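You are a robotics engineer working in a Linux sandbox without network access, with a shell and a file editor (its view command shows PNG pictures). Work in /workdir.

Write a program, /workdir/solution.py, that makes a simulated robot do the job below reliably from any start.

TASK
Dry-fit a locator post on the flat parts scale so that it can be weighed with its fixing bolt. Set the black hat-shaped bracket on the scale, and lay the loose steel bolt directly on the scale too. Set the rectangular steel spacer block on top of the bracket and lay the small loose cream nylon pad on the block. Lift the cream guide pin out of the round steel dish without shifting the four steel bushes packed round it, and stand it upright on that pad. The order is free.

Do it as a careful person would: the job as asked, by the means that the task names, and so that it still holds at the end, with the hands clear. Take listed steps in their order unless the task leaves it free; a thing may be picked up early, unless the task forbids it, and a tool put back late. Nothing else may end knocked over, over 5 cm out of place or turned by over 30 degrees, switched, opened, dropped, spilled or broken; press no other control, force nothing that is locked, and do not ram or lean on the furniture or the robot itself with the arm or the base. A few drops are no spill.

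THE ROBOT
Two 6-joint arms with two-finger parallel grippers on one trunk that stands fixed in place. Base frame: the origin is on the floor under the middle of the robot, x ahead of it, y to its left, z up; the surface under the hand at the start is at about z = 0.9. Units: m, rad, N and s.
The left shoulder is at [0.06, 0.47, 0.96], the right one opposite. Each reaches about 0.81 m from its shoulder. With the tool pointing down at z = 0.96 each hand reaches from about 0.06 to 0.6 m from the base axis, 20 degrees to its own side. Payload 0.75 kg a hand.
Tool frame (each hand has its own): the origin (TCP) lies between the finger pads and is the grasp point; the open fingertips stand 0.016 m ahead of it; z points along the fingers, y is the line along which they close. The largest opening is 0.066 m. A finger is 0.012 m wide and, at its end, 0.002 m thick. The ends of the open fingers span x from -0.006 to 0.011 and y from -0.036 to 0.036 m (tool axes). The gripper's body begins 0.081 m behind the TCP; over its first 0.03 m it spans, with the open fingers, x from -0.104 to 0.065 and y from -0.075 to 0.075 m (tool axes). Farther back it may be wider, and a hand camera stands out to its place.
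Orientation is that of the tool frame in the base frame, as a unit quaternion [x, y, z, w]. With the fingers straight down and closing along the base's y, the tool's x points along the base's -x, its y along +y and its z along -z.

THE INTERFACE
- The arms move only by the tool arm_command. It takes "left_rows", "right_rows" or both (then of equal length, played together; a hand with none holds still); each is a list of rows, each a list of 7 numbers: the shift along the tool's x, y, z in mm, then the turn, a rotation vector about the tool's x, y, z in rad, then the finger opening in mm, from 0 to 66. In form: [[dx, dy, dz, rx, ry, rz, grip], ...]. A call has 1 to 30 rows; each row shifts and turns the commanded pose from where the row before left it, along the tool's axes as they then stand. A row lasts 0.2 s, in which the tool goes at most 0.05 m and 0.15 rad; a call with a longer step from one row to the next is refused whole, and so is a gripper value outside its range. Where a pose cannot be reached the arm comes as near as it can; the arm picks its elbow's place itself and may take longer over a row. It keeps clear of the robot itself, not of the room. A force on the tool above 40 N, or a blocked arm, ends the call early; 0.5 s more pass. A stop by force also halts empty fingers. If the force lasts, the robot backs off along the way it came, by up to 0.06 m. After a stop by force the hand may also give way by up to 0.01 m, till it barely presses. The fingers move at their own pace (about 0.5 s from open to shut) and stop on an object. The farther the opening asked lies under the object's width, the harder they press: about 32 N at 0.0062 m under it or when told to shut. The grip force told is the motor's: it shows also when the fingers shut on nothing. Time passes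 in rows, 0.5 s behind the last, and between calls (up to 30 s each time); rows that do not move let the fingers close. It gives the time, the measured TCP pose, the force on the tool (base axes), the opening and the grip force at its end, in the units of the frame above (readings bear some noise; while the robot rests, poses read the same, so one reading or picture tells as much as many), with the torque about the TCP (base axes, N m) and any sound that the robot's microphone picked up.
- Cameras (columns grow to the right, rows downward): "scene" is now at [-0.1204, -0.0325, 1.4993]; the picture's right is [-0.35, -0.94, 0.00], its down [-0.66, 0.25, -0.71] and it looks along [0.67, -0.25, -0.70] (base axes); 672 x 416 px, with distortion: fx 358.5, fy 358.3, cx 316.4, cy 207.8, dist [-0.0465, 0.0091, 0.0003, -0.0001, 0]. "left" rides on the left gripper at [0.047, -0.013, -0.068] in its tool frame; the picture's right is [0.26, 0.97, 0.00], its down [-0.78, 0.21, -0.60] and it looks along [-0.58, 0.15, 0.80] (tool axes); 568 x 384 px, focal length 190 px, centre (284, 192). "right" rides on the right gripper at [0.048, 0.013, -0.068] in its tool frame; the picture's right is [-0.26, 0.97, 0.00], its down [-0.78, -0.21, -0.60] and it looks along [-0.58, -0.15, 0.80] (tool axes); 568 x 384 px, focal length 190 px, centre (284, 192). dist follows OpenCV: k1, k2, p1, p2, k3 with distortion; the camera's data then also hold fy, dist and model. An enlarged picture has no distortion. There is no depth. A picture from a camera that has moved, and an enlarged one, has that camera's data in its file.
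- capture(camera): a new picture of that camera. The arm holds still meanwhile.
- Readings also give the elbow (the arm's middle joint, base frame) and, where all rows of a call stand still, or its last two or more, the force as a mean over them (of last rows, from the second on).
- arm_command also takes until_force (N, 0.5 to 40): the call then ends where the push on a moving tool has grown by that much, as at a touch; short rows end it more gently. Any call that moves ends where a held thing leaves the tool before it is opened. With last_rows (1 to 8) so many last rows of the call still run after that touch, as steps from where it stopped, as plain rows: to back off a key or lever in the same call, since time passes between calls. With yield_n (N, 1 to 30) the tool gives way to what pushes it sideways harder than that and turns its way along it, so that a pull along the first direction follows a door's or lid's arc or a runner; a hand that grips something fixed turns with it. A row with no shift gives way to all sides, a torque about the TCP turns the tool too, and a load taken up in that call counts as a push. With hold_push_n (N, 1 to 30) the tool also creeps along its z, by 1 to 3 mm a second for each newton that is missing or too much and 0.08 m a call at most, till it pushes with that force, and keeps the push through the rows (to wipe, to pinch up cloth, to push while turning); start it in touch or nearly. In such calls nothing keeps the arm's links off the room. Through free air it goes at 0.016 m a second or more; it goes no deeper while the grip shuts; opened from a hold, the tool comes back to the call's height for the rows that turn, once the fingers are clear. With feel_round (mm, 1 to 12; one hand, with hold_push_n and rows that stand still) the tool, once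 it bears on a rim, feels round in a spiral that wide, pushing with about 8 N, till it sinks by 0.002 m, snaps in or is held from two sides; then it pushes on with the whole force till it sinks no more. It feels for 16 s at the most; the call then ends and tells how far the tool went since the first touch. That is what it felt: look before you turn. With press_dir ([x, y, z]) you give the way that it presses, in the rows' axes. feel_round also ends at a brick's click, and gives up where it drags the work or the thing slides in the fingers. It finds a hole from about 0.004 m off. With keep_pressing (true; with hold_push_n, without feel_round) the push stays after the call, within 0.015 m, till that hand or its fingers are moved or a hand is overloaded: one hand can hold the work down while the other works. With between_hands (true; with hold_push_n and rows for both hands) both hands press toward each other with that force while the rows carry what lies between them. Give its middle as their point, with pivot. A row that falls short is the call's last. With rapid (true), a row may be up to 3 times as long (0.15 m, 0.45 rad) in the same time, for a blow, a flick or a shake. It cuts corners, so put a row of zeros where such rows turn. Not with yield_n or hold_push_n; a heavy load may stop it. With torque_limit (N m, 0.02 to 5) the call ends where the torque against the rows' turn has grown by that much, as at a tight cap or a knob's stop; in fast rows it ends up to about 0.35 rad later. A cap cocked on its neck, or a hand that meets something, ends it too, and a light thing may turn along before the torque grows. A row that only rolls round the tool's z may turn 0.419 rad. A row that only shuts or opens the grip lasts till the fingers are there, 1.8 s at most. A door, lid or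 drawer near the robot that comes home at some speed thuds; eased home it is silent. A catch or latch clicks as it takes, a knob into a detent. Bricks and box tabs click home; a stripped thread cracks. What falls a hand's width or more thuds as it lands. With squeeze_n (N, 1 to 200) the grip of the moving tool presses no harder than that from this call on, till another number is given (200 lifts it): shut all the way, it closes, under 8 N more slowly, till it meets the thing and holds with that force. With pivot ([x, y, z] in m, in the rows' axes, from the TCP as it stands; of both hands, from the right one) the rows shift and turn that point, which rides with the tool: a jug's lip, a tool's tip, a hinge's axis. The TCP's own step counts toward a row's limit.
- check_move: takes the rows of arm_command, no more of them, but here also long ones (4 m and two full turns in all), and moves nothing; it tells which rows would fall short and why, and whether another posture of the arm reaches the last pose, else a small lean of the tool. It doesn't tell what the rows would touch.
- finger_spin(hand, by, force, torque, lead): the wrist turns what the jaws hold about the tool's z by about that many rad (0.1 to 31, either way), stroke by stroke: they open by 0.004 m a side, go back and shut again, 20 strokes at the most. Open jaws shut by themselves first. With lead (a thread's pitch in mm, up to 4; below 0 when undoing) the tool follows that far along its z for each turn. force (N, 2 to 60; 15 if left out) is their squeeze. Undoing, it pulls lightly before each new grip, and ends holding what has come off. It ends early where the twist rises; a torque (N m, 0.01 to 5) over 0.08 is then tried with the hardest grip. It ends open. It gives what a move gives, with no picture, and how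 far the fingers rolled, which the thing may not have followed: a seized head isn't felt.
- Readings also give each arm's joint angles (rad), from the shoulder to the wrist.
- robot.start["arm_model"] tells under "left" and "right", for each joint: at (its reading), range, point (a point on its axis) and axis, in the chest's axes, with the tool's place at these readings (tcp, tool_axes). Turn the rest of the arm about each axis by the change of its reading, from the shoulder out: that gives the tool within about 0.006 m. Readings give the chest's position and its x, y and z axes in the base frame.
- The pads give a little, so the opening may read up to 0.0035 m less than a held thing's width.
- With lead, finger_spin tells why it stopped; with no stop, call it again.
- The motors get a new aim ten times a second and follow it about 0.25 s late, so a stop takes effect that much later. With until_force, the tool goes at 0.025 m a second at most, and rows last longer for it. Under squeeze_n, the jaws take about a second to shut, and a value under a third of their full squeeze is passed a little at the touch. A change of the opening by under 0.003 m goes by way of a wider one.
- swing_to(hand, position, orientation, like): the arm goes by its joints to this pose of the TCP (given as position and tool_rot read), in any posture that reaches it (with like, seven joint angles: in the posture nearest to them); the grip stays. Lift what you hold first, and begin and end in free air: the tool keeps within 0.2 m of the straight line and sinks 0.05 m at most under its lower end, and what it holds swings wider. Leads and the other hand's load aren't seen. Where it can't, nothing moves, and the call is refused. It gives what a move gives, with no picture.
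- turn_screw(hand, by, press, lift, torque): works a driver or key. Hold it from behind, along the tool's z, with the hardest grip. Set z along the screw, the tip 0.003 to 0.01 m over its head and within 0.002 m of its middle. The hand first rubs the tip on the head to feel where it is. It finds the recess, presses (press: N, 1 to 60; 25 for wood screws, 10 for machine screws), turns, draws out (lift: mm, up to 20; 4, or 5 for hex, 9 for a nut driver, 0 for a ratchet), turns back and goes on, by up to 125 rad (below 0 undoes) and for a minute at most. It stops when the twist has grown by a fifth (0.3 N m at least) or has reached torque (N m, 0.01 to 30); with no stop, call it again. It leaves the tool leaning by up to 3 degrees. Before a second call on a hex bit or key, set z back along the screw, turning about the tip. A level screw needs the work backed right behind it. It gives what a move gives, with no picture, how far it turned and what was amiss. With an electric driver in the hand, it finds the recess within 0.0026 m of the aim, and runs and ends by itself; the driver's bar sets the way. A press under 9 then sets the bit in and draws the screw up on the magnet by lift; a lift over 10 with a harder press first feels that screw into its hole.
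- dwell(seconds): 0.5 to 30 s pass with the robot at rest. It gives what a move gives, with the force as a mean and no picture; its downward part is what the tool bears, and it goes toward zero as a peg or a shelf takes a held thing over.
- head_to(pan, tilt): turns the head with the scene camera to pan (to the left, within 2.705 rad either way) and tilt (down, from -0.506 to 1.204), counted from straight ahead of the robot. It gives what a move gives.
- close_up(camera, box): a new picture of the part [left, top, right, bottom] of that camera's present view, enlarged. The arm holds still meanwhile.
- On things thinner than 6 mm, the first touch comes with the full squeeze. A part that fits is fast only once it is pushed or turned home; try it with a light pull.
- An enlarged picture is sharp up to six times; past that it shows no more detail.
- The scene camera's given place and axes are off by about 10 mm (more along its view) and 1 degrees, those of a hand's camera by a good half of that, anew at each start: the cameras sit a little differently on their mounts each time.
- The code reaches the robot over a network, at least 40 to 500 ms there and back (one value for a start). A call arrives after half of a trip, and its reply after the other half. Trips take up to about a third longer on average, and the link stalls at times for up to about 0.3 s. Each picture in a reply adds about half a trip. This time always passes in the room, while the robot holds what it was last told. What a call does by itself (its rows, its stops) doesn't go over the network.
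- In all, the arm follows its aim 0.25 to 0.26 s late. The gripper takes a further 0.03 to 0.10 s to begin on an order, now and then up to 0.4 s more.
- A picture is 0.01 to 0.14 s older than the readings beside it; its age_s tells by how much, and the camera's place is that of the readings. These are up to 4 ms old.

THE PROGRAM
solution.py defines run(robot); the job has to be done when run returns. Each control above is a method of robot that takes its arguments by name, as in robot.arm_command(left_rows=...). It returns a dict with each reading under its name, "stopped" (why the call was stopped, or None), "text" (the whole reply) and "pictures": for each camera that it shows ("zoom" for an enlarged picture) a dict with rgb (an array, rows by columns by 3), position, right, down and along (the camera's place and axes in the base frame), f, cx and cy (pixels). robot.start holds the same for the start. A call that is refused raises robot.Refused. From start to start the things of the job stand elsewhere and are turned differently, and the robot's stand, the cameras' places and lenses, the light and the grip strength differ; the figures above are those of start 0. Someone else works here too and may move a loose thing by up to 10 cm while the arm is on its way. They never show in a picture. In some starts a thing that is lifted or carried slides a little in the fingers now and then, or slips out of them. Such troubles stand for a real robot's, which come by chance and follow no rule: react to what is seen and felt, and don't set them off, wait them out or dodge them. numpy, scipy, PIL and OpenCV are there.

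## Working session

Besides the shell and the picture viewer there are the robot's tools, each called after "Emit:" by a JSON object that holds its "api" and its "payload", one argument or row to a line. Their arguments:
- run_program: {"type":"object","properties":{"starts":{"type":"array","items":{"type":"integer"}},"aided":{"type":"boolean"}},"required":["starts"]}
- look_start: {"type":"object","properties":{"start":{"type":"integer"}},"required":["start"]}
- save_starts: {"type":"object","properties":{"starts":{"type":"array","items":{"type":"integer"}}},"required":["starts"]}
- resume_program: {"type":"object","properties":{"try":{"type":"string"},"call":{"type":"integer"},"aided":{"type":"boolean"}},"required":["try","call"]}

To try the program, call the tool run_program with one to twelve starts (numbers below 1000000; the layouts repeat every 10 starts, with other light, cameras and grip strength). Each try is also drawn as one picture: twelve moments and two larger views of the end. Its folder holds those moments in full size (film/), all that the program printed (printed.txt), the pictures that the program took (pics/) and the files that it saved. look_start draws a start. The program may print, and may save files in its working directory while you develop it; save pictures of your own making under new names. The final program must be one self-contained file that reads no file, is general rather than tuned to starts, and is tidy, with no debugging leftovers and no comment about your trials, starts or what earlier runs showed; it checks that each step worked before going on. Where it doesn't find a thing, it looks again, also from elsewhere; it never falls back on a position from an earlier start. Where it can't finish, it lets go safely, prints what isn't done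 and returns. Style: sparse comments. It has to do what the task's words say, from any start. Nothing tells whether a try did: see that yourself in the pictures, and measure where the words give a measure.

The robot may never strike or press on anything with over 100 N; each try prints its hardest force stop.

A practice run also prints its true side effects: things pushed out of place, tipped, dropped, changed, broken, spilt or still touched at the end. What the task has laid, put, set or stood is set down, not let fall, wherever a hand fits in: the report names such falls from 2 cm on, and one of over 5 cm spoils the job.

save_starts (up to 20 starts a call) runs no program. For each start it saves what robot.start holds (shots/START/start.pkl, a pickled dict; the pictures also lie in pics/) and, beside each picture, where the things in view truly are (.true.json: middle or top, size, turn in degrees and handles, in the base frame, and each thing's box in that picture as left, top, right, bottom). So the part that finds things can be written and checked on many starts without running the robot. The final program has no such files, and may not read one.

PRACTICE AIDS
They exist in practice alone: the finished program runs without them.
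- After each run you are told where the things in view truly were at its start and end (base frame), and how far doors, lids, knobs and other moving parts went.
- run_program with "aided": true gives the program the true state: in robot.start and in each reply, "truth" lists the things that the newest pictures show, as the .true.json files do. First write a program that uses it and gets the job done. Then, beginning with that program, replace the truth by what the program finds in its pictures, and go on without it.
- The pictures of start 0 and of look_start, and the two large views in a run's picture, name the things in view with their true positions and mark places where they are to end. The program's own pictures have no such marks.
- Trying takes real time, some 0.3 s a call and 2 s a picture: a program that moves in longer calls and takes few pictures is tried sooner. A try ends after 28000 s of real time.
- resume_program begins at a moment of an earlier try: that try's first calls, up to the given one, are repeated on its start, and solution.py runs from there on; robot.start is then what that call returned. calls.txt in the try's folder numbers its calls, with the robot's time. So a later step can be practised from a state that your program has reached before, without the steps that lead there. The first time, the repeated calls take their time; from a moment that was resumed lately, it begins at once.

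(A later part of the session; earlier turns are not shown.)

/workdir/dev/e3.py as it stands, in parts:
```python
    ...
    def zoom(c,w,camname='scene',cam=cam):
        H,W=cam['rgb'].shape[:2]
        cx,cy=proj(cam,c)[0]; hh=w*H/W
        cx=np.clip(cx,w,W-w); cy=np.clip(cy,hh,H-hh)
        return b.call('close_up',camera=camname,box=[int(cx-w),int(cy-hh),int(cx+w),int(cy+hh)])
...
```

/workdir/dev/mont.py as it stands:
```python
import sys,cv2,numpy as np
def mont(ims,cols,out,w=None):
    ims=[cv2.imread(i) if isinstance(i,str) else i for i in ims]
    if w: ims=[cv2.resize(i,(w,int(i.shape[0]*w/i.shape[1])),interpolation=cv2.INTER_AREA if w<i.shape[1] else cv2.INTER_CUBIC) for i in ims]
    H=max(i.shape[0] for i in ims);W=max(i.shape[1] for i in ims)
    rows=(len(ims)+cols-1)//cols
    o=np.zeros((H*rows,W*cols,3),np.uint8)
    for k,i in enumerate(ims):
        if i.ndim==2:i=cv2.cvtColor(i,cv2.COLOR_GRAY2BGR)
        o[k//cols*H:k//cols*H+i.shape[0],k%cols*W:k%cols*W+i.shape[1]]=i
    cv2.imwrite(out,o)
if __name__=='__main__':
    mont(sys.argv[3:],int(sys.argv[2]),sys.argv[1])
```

Emit:
{"api": "run_program", "payload": {
  "starts": [90,91,92,93,94,95,96,97,98,99]
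}}

```text
start 90: the program ran to its end; ended at 360 s after 151 calls; force stops 0; side effects: none; picture: runs/024_start90/film.png
truly, at the start (base frame, m): black hat bracket middle [0.371, -0.284, 0.911], turned 108.0 degrees; parts scale pan top [0.44, -0.05, 0.918], turned 90.0 degrees; bolt middle [0.34, -0.407, 0.909], turned 107.0 degrees; low steel spacer block middle [0.484, -0.18, 0.908], turned 117.0 degrees; spare nylon rest pad middle [0.584, -0.251, 0.907], turned -162.0 degrees; nylon guide pin middle [0.468, 0.15, 0.969], turned 90.0 degrees; steel spacer bush middle [0.468, 0.188, 0.929], turned 90.0 degrees; steel spacer bush middle [0.468, 0.112, 0.929], turned 90.0 degrees; steel spacer bush middle [0.43, 0.15, 0.929], turned 90.0 degrees; steel spacer bush middle [0.506, 0.15, 0.929], turned 90.0 degrees; measuring jug middle [0.44, -0.58, 0.972], turned 120.0 degrees; steel parts dish middle [0.468, 0.15, 0.921], turned 90.0 degrees; parts scale middle [0.458, -0.05, 0.909], turned 90.0 degrees
truly, at the end (base frame, m): black hat bracket middle [0.432, -0.039, 0.929], turned 0.0 degrees; parts scale pan top [0.44, -0.05, 0.918], turned 90.0 degrees; bolt middle [0.421, -0.101, 0.927], turned 0.0 degrees; low steel spacer block middle [0.433, -0.037, 0.948], turned 90.0 degrees; spare nylon rest pad middle [0.434, -0.035, 0.963], turned -90.0 degrees; nylon guide pin middle [0.433, -0.037, 1.025], turned 62.0 degrees; steel spacer bush middle [0.468, 0.188, 0.929], turned 90.0 degrees; steel spacer bush middle [0.468, 0.112, 0.929], turned 90.0 degrees; steel spacer bush middle [0.43, 0.15, 0.929], turned 90.0 degrees; steel spacer bush middle [0.506, 0.15, 0.929], turned 90.0 degrees; measuring jug middle [0.44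, -0.58, 0.972], turned 120.0 degrees; lid middle [0.46, -0.85, 1.16], turned 110.0 degrees
truly, parts that move: parts scale tare button slides from 0 (shut) to 2 (open) mm: -0 at the start, -0 to -0 on the way, -0 at the end
the bracket is not where it was

start 91: the program ran to its end; ended at 341 s after 146 calls; force stops 0; side effects: none; picture: runs/024_start91/film.png
truly, at the start (base frame, m): black hat bracket middle [0.47, -0.282, 0.911], turned -33.0 degrees; parts scale pan top [0.487, 0.0, 0.918], turned 90.0 degrees; bolt middle [0.383, -0.127, 0.909], turned 150.0 degrees; low steel spacer block middle [0.366, -0.19, 0.908], turned -129.0 degrees; spare nylon rest pad middle [0.704, -0.167, 0.907], turned 166.0 degrees; nylon guide pin middle [0.515, 0.2, 0.969], turned 90.0 degrees; steel spacer bush middle [0.515, 0.238, 0.929], turned 90.0 degrees; steel spacer bush middle [0.515, 0.162, 0.929], turned 90.0 degrees; steel spacer bush middle [0.477, 0.2, 0.929], turned 90.0 degrees; steel spacer bush middle [0.553, 0.2, 0.929], turned 90.0 degrees; parts scale middle [0.505, 0.0, 0.909], turned 90.0 degrees; steel parts dish middle [0.515, 0.2, 0.921], turned 90.0 degrees; parts scale tare button middle [0.591, 0.055, 0.919], slid to -0.0 (shut 0.0, open 0.002); measuring jug middle [0.49, -0.53, 0.972], turned 120.0 degrees
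truly, at the end (base frame, m): black hat bracket middle [0.469, -0.009, 0.929], turned 90.0 degrees; parts scale pan top [0.487, 0.0, 0.918], turned 90.0 degrees; bolt middle [0.537, -0.031, 0.927], turned -90.0 degrees; low steel spacer block middle [0.471, -0.007, 0.948], turned 0.0 degrees; spare nylon rest pad middle [0.471, -0.004, 0.963], turned -93.0 degrees; nylon guide pin middle [0.469, -0.006, 1.025], turned 116.0 degrees; steel spacer bush middle [0.515, 0.238, 0.929], turned 90.0 degrees; steel spacer bush middle [0.515, 0.162, 0.929], turned 90.0 degrees; steel spacer bush middle [0.477, 0.2, 0.929], turned 90.0 degrees; steel spacer bush middle [0.553, 0.2, 0.929], turned 90.0 degrees; measuring jug middle [0.49, -0.53, 0.972], turned 120.0 degrees; lid middle [0.51, -0.8, 1.16], turned 110.0 degrees
truly, parts that move: parts scale tare button slides from 0 (shut) to 2 (open) mm: -0 at the start, -0 to -0 on the way, -0 at the end

start 92: the program ran to its end; ended at 336 s after 134 calls; force stops 0; side effects: none; picture: runs/024_start92/film.png
truly, at the start (base frame, m): black hat bracket middle [0.453, -0.41, 0.911], turned -179.0 degrees; parts scale pan top [0.384, -0.05, 0.918], turned 90.0 degrees; bolt middle [0.312, -0.256, 0.909], turned -89.0 degrees; low steel spacer block middle [0.396, -0.21, 0.908], turned -120.0 degrees; spare nylon rest pad middle [0.534, -0.285, 0.907], turned 110.0 degrees; nylon guide pin middle [0.412, 0.15, 0.969], turned 90.0 degrees; steel spacer bush middle [0.412, 0.188, 0.929], turned 90.0 degrees; steel spacer bush middle [0.412, 0.112, 0.929], turned 90.0 degrees; steel spacer bush middle [0.374, 0.15, 0.929], turned 90.0 degrees; steel spacer bush middle [0.45, 0.15, 0.929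], turned 90.0 degrees; measuring jug middle [0.44, -0.58, 0.972], turned 120.0 degrees; parts scale middle [0.402, -0.05, 0.909], turned 90.0 degrees; steel parts dish middle [0.412, 0.15, 0.921], turned 90.0 degrees
truly, at the end (base frame, m): black hat bracket middle [0.384, -0.042, 0.929], turned 0.0 degrees; parts scale pan top [0.384, -0.05, 0.918], turned 90.0 degrees; bolt middle [0.387, -0.096, 0.927], turned 178.0 degrees; low steel spacer block middle [0.384, -0.038, 0.948], turned -90.0 degrees; spare nylon rest pad middle [0.382, -0.038, 0.963], turned 91.0 degrees; nylon guide pin middle [0.384, -0.038, 1.025], turned 46.0 degrees; steel spacer bush middle [0.412, 0.188, 0.929], turned 90.0 degrees; steel spacer bush middle [0.412, 0.112, 0.929], turned 90.0 degrees; steel spacer bush middle [0.374, 0.15, 0.929], turned 90.0 degrees; steel spacer bush middle [0.45, 0.15, 0.929], turned 90.0 degrees; measuring jug middle [0.44, -0.58, 0.972], turned 120.0 degrees; steel parts dish middle [0.412, 0.15, 0.921], turned 90.0 degrees
truly, parts that move: parts scale tare button slides from 0 (shut) to 2 (open) mm: -0 at the start, -0 to -0 on the way, -0 at the end

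start 93: the program ran to its end; ended at 608 s after 264 calls; force stops 0; side effects: none; picture: runs/024_start93/film.png
truly, at the start (base frame, m): black hat bracket middle [0.551, -0.357, 0.911], turned -1.0 degrees; parts scale pan top [0.492, -0.115, 0.918], turned 90.0 degrees; bolt middle [0.346, -0.339, 0.909], turned -104.0 degrees; low steel spacer block middle [0.49, -0.253, 0.908], turned 166.0 degrees; spare nylon rest pad middle [0.611, -0.266, 0.907], turned 167.0 degrees; nylon guide pin middle [0.52, 0.085, 0.969], turned 90.0 degrees; steel spacer bush middle [0.52, 0.123, 0.929], turned 90.0 degrees; steel spacer bush middle [0.52, 0.047, 0.929], turned 90.0 degrees; steel spacer bush middle [0.482, 0.085, 0.929], turned 90.0 degrees; steel spacer bush middle [0.558, 0.085, 0.929], turned 90.0 degrees; measuring jug middle [0.44, -0.53, 0.972], turned 120.0 degrees; parts scale middle [0.51, -0.115, 0.909], turned 90.0 degrees; parts scale tare button middle [0.596, -0.06, 0.919], slid to -0.0 (shut 0.0, open 0.002)
truly, at the end (base frame, m): black hat bracket middle [0.452, -0.106, 0.929], turned 90.0 degrees; parts scale pan top [0.492, -0.115, 0.918], turned 90.0 degrees; bolt middle [0.527, -0.143, 0.925], turned 86.0 degrees; low steel spacer block middle [0.453, -0.104, 0.948], turned 90.0 degrees; spare nylon rest pad middle [0.453, -0.105, 0.963], turned 179.0 degrees; nylon guide pin middle [0.451, -0.104, 1.025], turned 0.0 degrees; steel spacer bush middle [0.52, 0.123, 0.929], turned 90.0 degrees; steel spacer bush middle [0.52, 0.047, 0.929], turned 90.0 degrees; steel spacer bush middle [0.482, 0.085, 0.929], turned 90.0 degrees; steel spacer bush middle [0.558, 0.085, 0.929], turned 90.0 degrees; measuring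 jug middle [0.44, -0.53, 0.972], turned 120.0 degrees; lid middle [0.46, -0.8, 1.16], turned 110.0 degrees; deionised water jug middle [0.46, -0.8, 1.034], turned 110.0 degrees
truly, parts that move: parts scale tare button slides from 0 (shut) to 2 (open) mm: -0 at the start, -0 to -0 on the way, -0 at the end
the right arm stopped: stopped in row 17 (right hand): the held thing left the tool; the commanded pose is now the measured one
the right arm stopped: stopped in row 10 (right hand): the held thing left the tool; the commanded pose is now the measured one
the right arm stopped: stopped in row 19 (right hand): the held thing left the tool; the commanded pose is now the measured one
the bolt is not where it was
the bolt has shifted
the pad has shifted

start 94: the program ran to its end; ended at 443 s after 163 calls; force stops 0; side effects: none; picture: runs/024_start94/film.png
truly, at the start (base frame, m): black hat bracket middle [0.545, -0.284, 0.911], turned -129.0 degrees; parts scale pan top [0.421, -0.05, 0.918], turned 90.0 degrees; bolt middle [0.315, -0.381, 0.909], turned 112.0 degrees; low steel spacer block middle [0.396, -0.254, 0.908], turned -86.0 degrees; spare nylon rest pad middle [0.546, -0.185, 0.907], turned -179.0 degrees; nylon guide pin middle [0.449, 0.15, 0.969], turned 90.0 degrees; steel spacer bush middle [0.449, 0.188, 0.929], turned 90.0 degrees; steel spacer bush middle [0.449, 0.112, 0.929], turned 90.0 degrees; steel spacer bush middle [0.411, 0.15, 0.929], turned 90.0 degrees; steel spacer bush middle [0.487, 0.15, 0.929], turned 90.0 degrees; measuring jug middle [0.44, -0.58, 0.972], turned 120.0 degrees; parts scale middle [0.439, -0.05, 0.909], turned 90.0 degrees; steel parts dish middle [0.449, 0.15, 0.921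], turned 90.0 degrees
truly, at the end (base frame, m): black hat bracket middle [0.419, -0.04, 0.929], turned -180.0 degrees; parts scale pan top [0.421, -0.05, 0.918], turned 90.0 degrees; bolt middle [0.402, -0.101, 0.927], turned 180.0 degrees; low steel spacer block middle [0.42, -0.039, 0.948], turned 0.0 degrees; spare nylon rest pad middle [0.42, -0.039, 0.963], turned 89.0 degrees; nylon guide pin middle [0.419, -0.037, 1.025], turned 43.0 degrees; steel spacer bush middle [0.449, 0.188, 0.929], turned 90.0 degrees; steel spacer bush middle [0.449, 0.112, 0.929], turned 90.0 degrees; steel spacer bush middle [0.411, 0.15, 0.929], turned 90.0 degrees; steel spacer bush middle [0.487, 0.15, 0.929], turned 90.0 degrees; measuring jug middle [0.44, -0.58, 0.972], turned 120.0 degrees; lid middle [0.46, -0.85, 1.16], turned 110.0 degrees
truly, parts that move: parts scale tare button slides from 0 (shut) to 2 (open) mm: -0 at the start, -0 to -0 on the way, -0 at the end
the bracket is not where it was
the bolt is not where it was

start 95: the program ran to its end; ended at 538 s after 215 calls; force stops 0; side effects: none; picture: runs/024_start95/film.png
truly, at the start (base frame, m): black hat bracket middle [0.556, -0.382, 0.911], turned 134.0 degrees; parts scale pan top [0.492, -0.099, 0.918], turned 90.0 degrees; bolt middle [0.386, -0.403, 0.909], turned 66.0 degrees; low steel spacer block middle [0.479, -0.289, 0.908], turned 83.0 degrees; spare nylon rest pad middle [0.565, -0.279, 0.907], turned 130.0 degrees; nylon guide pin middle [0.52, 0.101, 0.969], turned 90.0 degrees; steel spacer bush middle [0.52, 0.139, 0.929], turned 90.0 degrees; steel spacer bush middle [0.52, 0.063, 0.929], turned 90.0 degrees; steel spacer bush middle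 [0.482, 0.101, 0.929], turned 90.0 degrees; steel spacer bush middle [0.558, 0.101, 0.929], turned 90.0 degrees; measuring jug middle [0.44, -0.58, 0.972], turned 120.0 degrees; parts scale middle [0.51, -0.099, 0.909], turned 90.0 degrees
truly, at the end (base frame, m): black hat bracket middle [0.483, -0.069, 0.929], turned 180.0 degrees; parts scale pan top [0.492, -0.099, 0.918], turned 90.0 degrees; bolt middle [0.471, -0.146, 0.927], turned 0.0 degrees; low steel spacer block middle [0.484, -0.065, 0.948], turned 90.0 degrees; spare nylon rest pad middle [0.482, -0.063, 0.963], turned 90.0 degrees; nylon guide pin middle [0.485, -0.064, 1.025], turned 93.0 degrees; steel spacer bush middle [0.52, 0.139, 0.929], turned 90.0 degrees; steel spacer bush middle [0.52, 0.063, 0.929], turned 90.0 degrees; steel spacer bush middle [0.481, 0.101, 0.929], turned 90.0 degrees; steel spacer bush middle [0.558, 0.101, 0.929], turned 90.0 degrees; measuring jug middle [0.44, -0.58, 0.972], turned 120.0 degrees; lid middle [0.46, -0.85, 1.16], turned 110.0 degrees
truly, parts that move: parts scale tare button slides from 0 (shut) to 2 (open) mm: -0 at the start, -0 to -0 on the way, -0 at the end
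the right arm stopped: stopped in row 20 (right hand): the held thing left the tool; the commanded pose is now the measured one
the right arm stopped: stopped in row 13 (right hand): the held thing left the tool; the commanded pose is now the measured one
the left arm stopped: stopped in row 10 (left hand): the held thing left the tool; the commanded pose is now the measured one

start 96: the program ran to its end; ended at 329 s after 138 calls; force stops 0; side effects: none; picture: runs/024_start96/film.png
truly, at the start (base frame, m): black hat bracket middle [0.485, -0.346, 0.911], turned 31.0 degrees; parts scale pan top [0.492, -0.091, 0.918], turned 90.0 degrees; bolt middle [0.396, -0.374, 0.909], turned -103.0 degrees; low steel spacer block middle [0.346, -0.19, 0.908], turned -131.0 degrees; spare nylon rest pad middle [0.71, -0.234, 0.907], turned -178.0 degrees; nylon guide pin middle [0.52, 0.109, 0.969], turned 90.0 degrees; steel spacer bush middle [0.52, 0.147, 0.929], turned 90.0 degrees; steel spacer bush middle [0.52, 0.071, 0.929], turned 90.0 degrees; steel spacer bush middle [0.482, 0.109, 0.929], turned 90.0 degrees; steel spacer bush middle [0.558, 0.109, 0.929], turned 90.0 degrees; steel parts dish middle [0.52, 0.109, 0.921], turned 90.0 degrees; parts scale middle [0.51, -0.091, 0.909], turned 90.0 degrees; parts scale tare button middle [0.596, -0.036, 0.919], slid to -0.0 (shut 0.0, open 0.002); measuring jug middle [0.44, -0.58, 0.972], turned 120.0 degrees
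truly, at the end (base frame, m): black hat bracket middle [0.46, -0.08, 0.929], turned 90.0 degrees; parts scale pan top [0.492, -0.091, 0.918], turned 90.0 degrees; bolt middle [0.531, -0.111, 0.927], turned 89.0 degrees; low steel spacer block middle [0.462, -0.078, 0.948], turned -91.0 degrees; spare nylon rest pad middle [0.46, -0.079, 0.963], turned -91.0 degrees; nylon guide pin middle [0.459, -0.078, 1.025], turned 99.0 degrees; steel spacer bush middle [0.52, 0.147, 0.929], turned 90.0 degrees; steel spacer bush middle [0.52, 0.071, 0.929], turned 90.0 degrees; steel spacer bush middle [0.482, 0.109, 0.929], turned 90.0 degrees; steel spacer bush middle [0.558, 0.109, 0.929], turned 90.0 degrees; measuring jug middle [0.44, -0.58, 0.972], turned 120.0 degrees; lid middle [0.46, -0.85, 1.16], turned 110.0 degrees
truly, parts that move: parts scale tare button slides from 0 (shut) to 2 (open) mm: -0 at the start, -0 to -0 on the way, -0 at the end
the bracket has shifted

start 97: the program ran to its end; ended at 283 s after 131 calls; force stops 0; side effects: none; picture: runs/024_start97/film.png
truly, at the start (base frame, m): black hat bracket middle [0.469, -0.323, 0.911], turned 96.0 degrees; parts scale pan top [0.423, -0.05, 0.918], turned 90.0 degrees; bolt middle [0.372, -0.365, 0.909], turned -147.0 degrees; low steel spacer block middle [0.534, -0.209, 0.908], turned 10.0 degrees; spare nylon rest pad middle [0.617, -0.204, 0.907], turned 133.0 degrees; nylon guide pin middle [0.451, 0.15, 0.969], turned 90.0 degrees; steel spacer bush middle [0.451, 0.188, 0.929], turned 90.0 degrees; steel spacer bush middle [0.451, 0.112, 0.929], turned 90.0 degrees; steel spacer bush middle [0.413, 0.15, 0.929], turned 90.0 degrees; steel spacer bush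 middle [0.489, 0.15, 0.929], turned 90.0 degrees; parts scale middle [0.441, -0.05, 0.909], turned 90.0 degrees; steel parts dish middle [0.451, 0.15, 0.921], turned 90.0 degrees; measuring jug middle [0.44, -0.58, 0.972], turned 120.0 degrees
truly, at the end (base frame, m): black hat bracket middle [0.424, -0.04, 0.929], turned 0.0 degrees; parts scale pan top [0.423, -0.05, 0.918], turned 90.0 degrees; bolt middle [0.404, -0.098, 0.927], turned 178.0 degrees; low steel spacer block middle [0.424, -0.036, 0.948], turned 91.0 degrees; spare nylon rest pad middle [0.424, -0.034, 0.963], turned 91.0 degrees; nylon guide pin middle [0.423, -0.037, 1.025], turned 103.0 degrees; steel spacer bush middle [0.451, 0.188, 0.929], turned 90.0 degrees; steel spacer bush middle [0.451, 0.112, 0.929], turned 90.0 degrees; steel spacer bush middle [0.413, 0.15, 0.929], turned 90.0 degrees; steel spacer bush middle [0.489, 0.15, 0.929], turned 90.0 degrees; measuring jug middle [0.44, -0.58, 0.972], turned 120.0 degrees; lid middle [0.46, -0.85, 1.16], turned 110.0 degrees
truly, parts that move: parts scale tare button slides from 0 (shut) to 2 (open) mm: -0 at the start, -0 to -0 on the way, -0 at the end
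the bracket has shifted

start 98: the program ran to its end; ended at 323 s after 143 calls; force stops 0; side effects: none; picture: runs/024_start98/film.png
truly, at the start (base frame, m): black hat bracket middle [0.5, -0.203, 0.911], turned 107.0 degrees; parts scale pan top [0.455, -0.05, 0.918], turned 90.0 degrees; bolt middle [0.317, -0.327, 0.909], turned 26.0 degrees; low steel spacer block middle [0.45, -0.344, 0.908], turned -16.0 degrees; spare nylon rest pad middle [0.631, -0.252, 0.907], turned -20.0 degrees; nylon guide pin middle [0.483, 0.15, 0.969], turned 90.0 degrees; steel spacer bush middle [0.483, 0.188, 0.929], turned 90.0 degrees; steel spacer bush middle [0.483, 0.112, 0.929], turned 90.0 degrees; steel spacer bush middle [0.445, 0.15, 0.929], turned 90.0 degrees; steel spacer bush middle [0.521, 0.15, 0.929], turned 90.0 degrees; measuring jug middle [0.44, -0.58, 0.972], turned 120.0 degrees; parts scale middle [0.473, -0.05, 0.909], turned 90.0 degrees; steel parts dish middle [0.483, 0.15, 0.921], turned 90.0 degrees
truly, at the end (base frame, m): black hat bracket middle [0.436, -0.049, 0.929], turned 90.0 degrees; parts scale pan top [0.455, -0.05, 0.918], turned 90.0 degrees; bolt middle [0.505, -0.079, 0.927], turned 89.0 degrees; low steel spacer block middle [0.438, -0.047, 0.948], turned 90.0 degrees; spare nylon rest pad middle [0.439, -0.041, 0.963], turned 88.0 degrees; nylon guide pin middle [0.441, -0.045, 1.025], turned 45.0 degrees; steel spacer bush middle [0.483, 0.188, 0.929], turned 90.0 degrees; steel spacer bush middle [0.483, 0.112, 0.929], turned 90.0 degrees; steel spacer bush middle [0.445, 0.15, 0.929], turned 90.0 degrees; steel spacer bush middle [0.521, 0.15, 0.929], turned 90.0 degrees; measuring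 jug middle [0.44, -0.58, 0.972], turned 120.0 degrees; lid middle [0.46, -0.85, 1.16], turned 110.0 degrees
truly, parts that move: parts scale tare button slides from 0 (shut) to 2 (open) mm: -0 at the start, -0 to -0 on the way, -0 at the end

start 99: the program ran to its end; ended at 299 s after 138 calls; force stops 0; side effects: none; picture: runs/024_start99/film.png
truly, at the start (base frame, m): black hat bracket middle [0.534, -0.399, 0.911], turned 88.0 degrees; parts scale pan top [0.437, -0.05, 0.918], turned 90.0 degrees; bolt middle [0.306, -0.385, 0.909], turned -138.0 degrees; low steel spacer block middle [0.338, -0.261, 0.908], turned -89.0 degrees; spare nylon rest pad middle [0.547, -0.24, 0.907], turned -169.0 degrees; nylon guide pin middle [0.465, 0.15, 0.969], turned 90.0 degrees; steel spacer bush middle [0.465, 0.188, 0.929], turned 90.0 degrees; steel spacer bush middle [0.465, 0.112, 0.929], turned 90.0 degrees; steel spacer bush middle [0.427, 0.15, 0.929], turned 90.0 degrees; steel spacer bush middle [0.503, 0.15, 0.929], turned 90.0 degrees; parts scale middle [0.455, -0.05, 0.909], turned 90.0 degrees; measuring jug middle [0.44, -0.58, 0.972], turned 120.0 degrees; steel parts dish middle [0.465, 0.15, 0.921], turned 90.0 degrees
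truly, at the end (base frame, m): black hat bracket middle [0.438, -0.059, 0.929], turned -180.0 degrees; parts scale pan top [0.437, -0.05, 0.918], turned 90.0 degrees; bolt middle [0.406, 0.0, 0.927], turned -1.0 degrees; low steel spacer block middle [0.439, -0.056, 0.948], turned 0.0 degrees; spare nylon rest pad middle [0.438, -0.057, 0.963], turned 179.0 degrees; nylon guide pin middle [0.439, -0.056, 1.025], turned 105.0 degrees; steel spacer bush middle [0.465, 0.188, 0.929], turned 90.0 degrees; steel spacer bush middle [0.465, 0.112, 0.929], turned 90.0 degrees; steel spacer bush middle [0.427, 0.15, 0.929], turned 90.0 degrees; steel spacer bush middle [0.503, 0.15, 0.929], turned 90.0 degrees; measuring jug middle [0.44, -0.58, 0.972], turned 120.0 degrees; lid middle [0.46, -0.85, 1.16], turned 110.0 degrees
truly, parts that move: parts scale tare button slides from 0 (shut) to 2 (open) mm: -0 at the start, -0 to -0 on the way, -0 at the end
```

```bash
cd /workdir; python3 - <<'E'
import cv2,numpy as np
ims=[]
for s in range(90,100):
    im=cv2.imread(f'runs/024_start{s}/film.png'); 
    if s==90: print(im.shape)
    ims.append(im)
E
```

```text
(1000, 1280, 3)
```

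View /workdir/runs/024_start95/film.png

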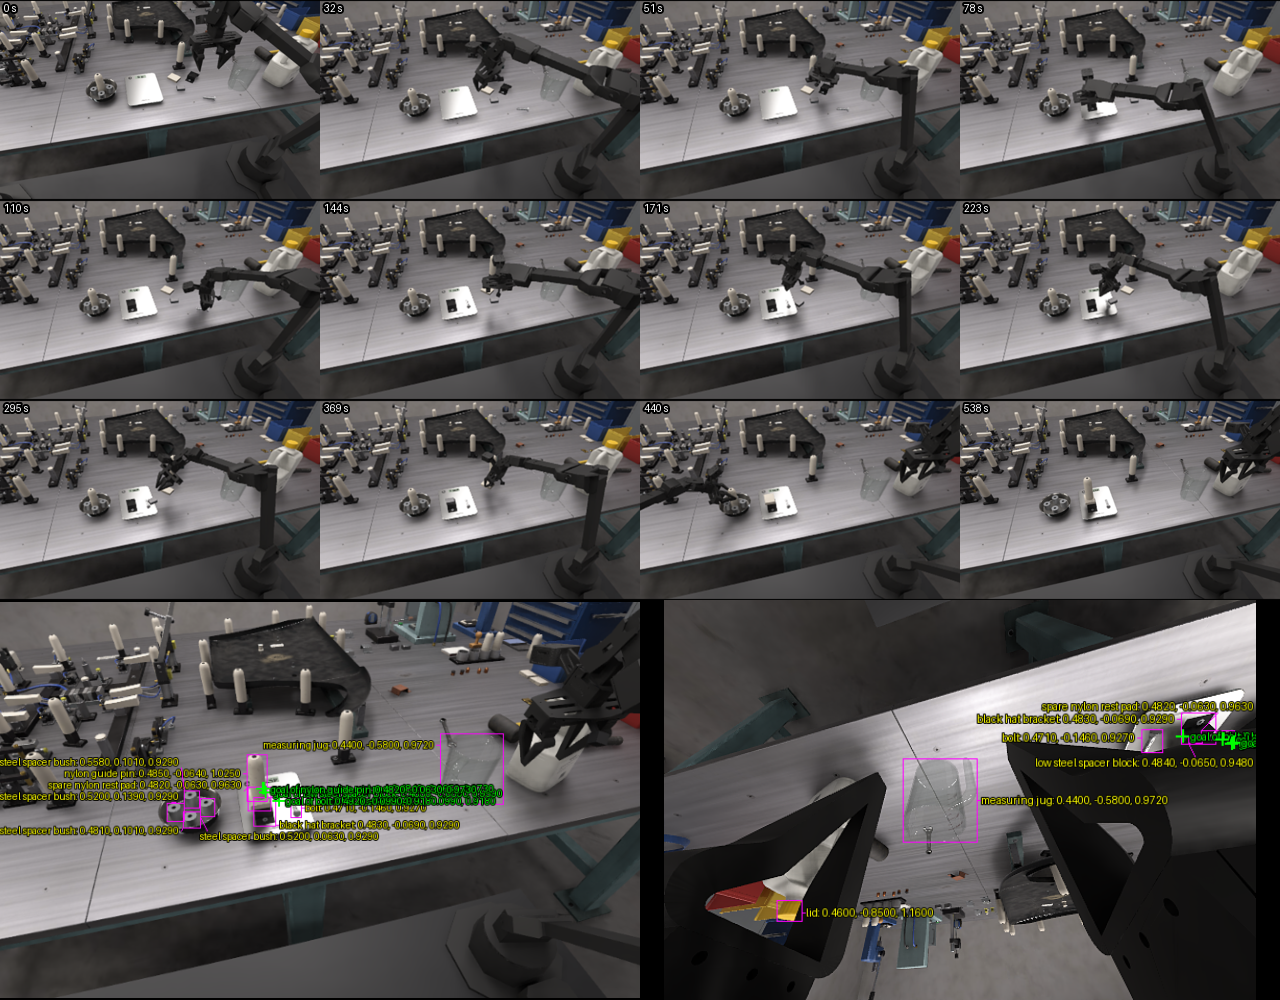

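```bash
cd /workdir && python3 - <<'E'
import cv2,numpy as np,glob
ims=[]
for s in range(90,100):
    z=sorted(glob.glob(f'runs/024_start{s}/pics/*zoom.png'))
    f=sorted(glob.glob(f'runs/024_start{s}/film/*.png'))[-1]
    a=cv2.imread(f)[120:290,130:400]; a=cv2.resize(a,(405,255),interpolation=cv2.INTER_CUBIC)
    cv2.putText(a,str(s),(5,22),0,.8,(0,255,255),2); ims.append(a)
ims+= [0*ims[0]]*2
cv2.imwrite('view/end024.png',np.vstack([np.hstack(ims[i:i+3]) for i in range(0,12,3)]))
E
ls runs/024_start93/pics | grep png | tail -5; ls runs/024_start94/pics | grep png | tr '\n' ' '
```

```text
298_left.png
301_left.png
304_zoom.png
305_zoom.png
306_zoom.png
000_left.png 000_right.png 000_scene.png 005_scene.png 006_zoom.png 007_zoom.png 008_zoom.png 009_zoom.png 011_zoom.png 013_zoom.png 014_zoom.png 015_zoom.png 017_zoom.png 020_right.png 023_right.png 027_right.png 030_right.png 033_zoom.png 034_zoom.png 035_zoom.png 036_zoom.png 037_zoom.png 038_zoom.png 040_zoom.png 041_zoom.png 042_zoom.png 043_zoom.png 048_right.png 051_right.png 054_right.png 058_right.png 061_right.png 063_right.png 066_right.png 070_right.png 074_right.png 077_zoom.png 078_zoom.png 079_zoom.png 080_zoom.png 081_zoom.png 082_zoom.png 083_zoom.png 084_zoom.png 085_zoom.png 087_zoom.png 091_right.png 093_right.png 097_right.png 101_right.png 103_right.png 106_right.png 108_right.png 112_right.png 115_right.png 118_right.png 121_right.png 125_right.png 127_right.png 130_right.png 134_right.png 138_right.png 141_right.png 144_right.png 146_right.png 149_right.png 153_right.png 155_right.png 159_right.png 162_right.png 166_left.png 168_left.png 172_left.png 174_left.png 177_left.png 183_left.png 185_left.png 187_left.png 190_left.png 193_left.png 196_left.png 198_zoom.png 199_zoom.png 201_zoom.png 
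```

View /workdir/view/end024.png

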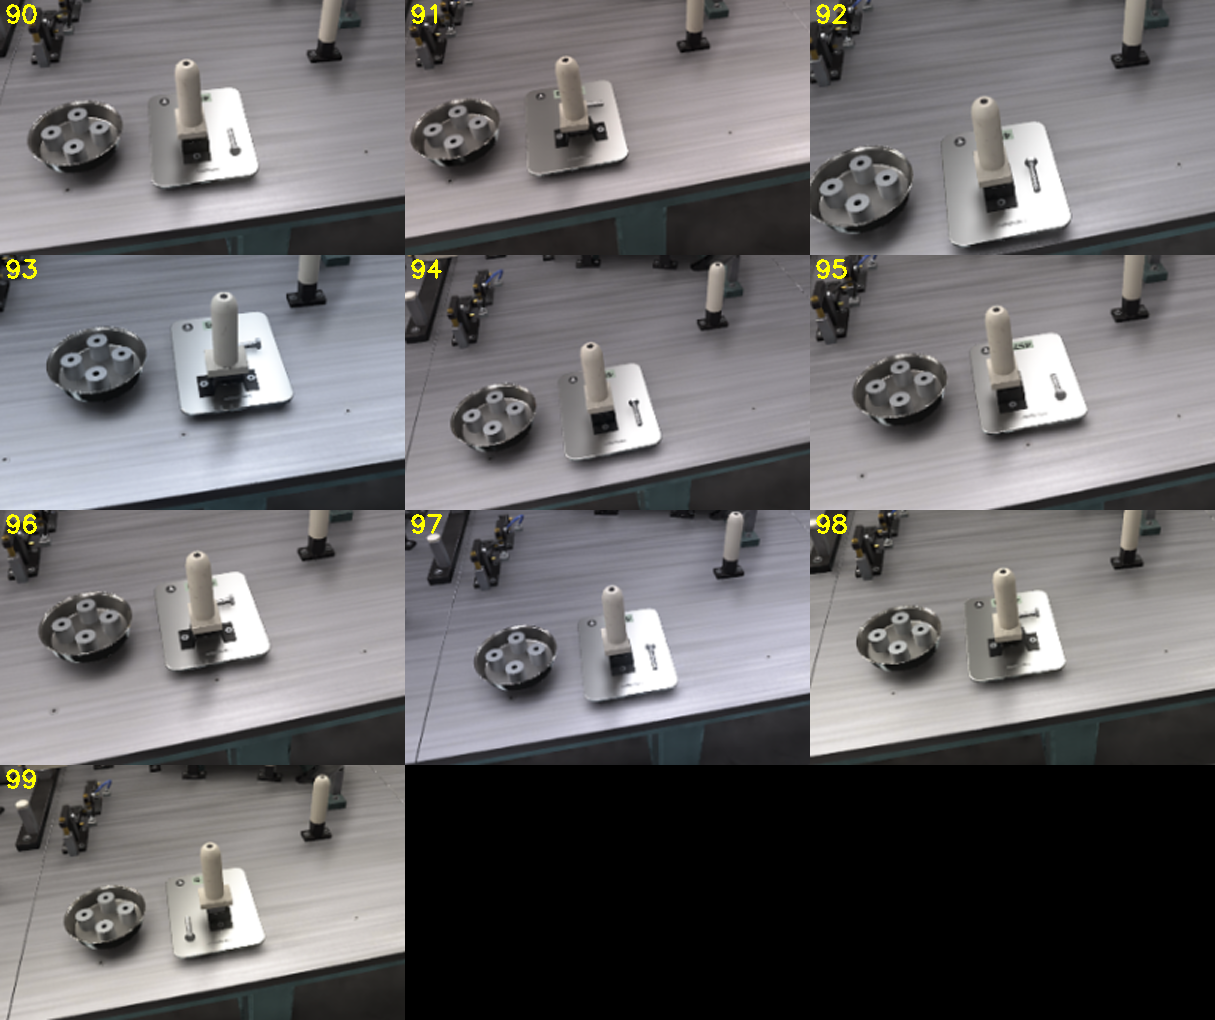

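```bash
cd /workdir && ls runs/024_start90/pics | grep png | head -34 | tr '\n' ' '; echo; ls runs/024_start93/pics | grep png | tr '\n' ' ' | sed 's/.png//g'; python3 dev/mont.py view/m94.png 3 runs/024_start94/pics/006_zoom.png runs/024_start94/pics/027_right.png runs/024_start94/pics/030_right.png runs/024_start94/pics/040_zoom.png runs/024_start94/pics/074_right.png runs/024_start94/pics/082_zoom.png runs/024_start94/pics/008_zoom.png runs/024_start94/pics/042_zoom.png runs/024_start94/pics/084_zoom.png
```

```text
000_left.png 000_right.png 000_scene.png 004_scene.png 005_zoom.png 006_zoom.png 007_zoom.png 008_zoom.png 009_zoom.png 011_zoom.png 012_zoom.png 013_zoom.png 015_zoom.png 018_right.png 021_right.png 025_right.png 028_right.png 032_zoom.png 033_zoom.png 034_zoom.png 035_zoom.png 036_zoom.png 037_zoom.png 039_zoom.png 040_zoom.png 041_zoom.png 042_zoom.png 047_right.png 050_right.png 054_right.png 058_right.png 062_right.png 065_right.png 067_right.png 
000_left 000_right 000_scene 004_scene 005_zoom 006_zoom 007_zoom 008_zoom 009_zoom 011_zoom 012_zoom 013_zoom 015_zoom 018_right 021_right 025_right 028_right 030_right 040_zoom 041_zoom 042_zoom 043_zoom 044_zoom 045_zoom 046_zoom 047_zoom 048_zoom 049_zoom 055_right 058_right 062_right 066_right 074_zoom 075_zoom 076_zoom 077_zoom 078_zoom 079_zoom 080_zoom 081_zoom 082_zoom 083_zoom 089_right 091_right 094_right 097_right 101_right 103_right 106_right 109_right 113_right 115_right 118_right 121_right 130_zoom 131_zoom 132_zoom 133_zoom 134_zoom 135_zoom 136_zoom 137_zoom 138_zoom 139_zoom 140_zoom 141_zoom 142_zoom 144_zoom 145_zoom 146_zoom 147_zoom 148_zoom 149_zoom 150_zoom 152_zoom 153_zoom 154_zoom 155_zoom 156_zoom 162_right 166_zoom 167_zoom 168_zoom 169_zoom 170_zoom 171_zoom 172_zoom 173_zoom 174_zoom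 175_zoom 177_zoom 178_zoom 179_zoom 180_zoom 181_zoom 182_zoom 183_zoom 184_zoom 185_zoom 187_zoom 188_zoom 189_zoom 190_zoom 194_right 198_right 200_right 203_right 207_right 210_right 213_right 218_right 221_right 226_right 228_right 230_right 233_right 236_right 238_right 240_right 243_right 247_right 249_right 253_right 256_right 259_right 261_right 263_right 265_right 268_right 272_left 274_left 277_left 279_left 284_left 288_left 291_left 293_left 296_left 298_left 301_left 304_zoom 305_zoom 306_zoom 
```

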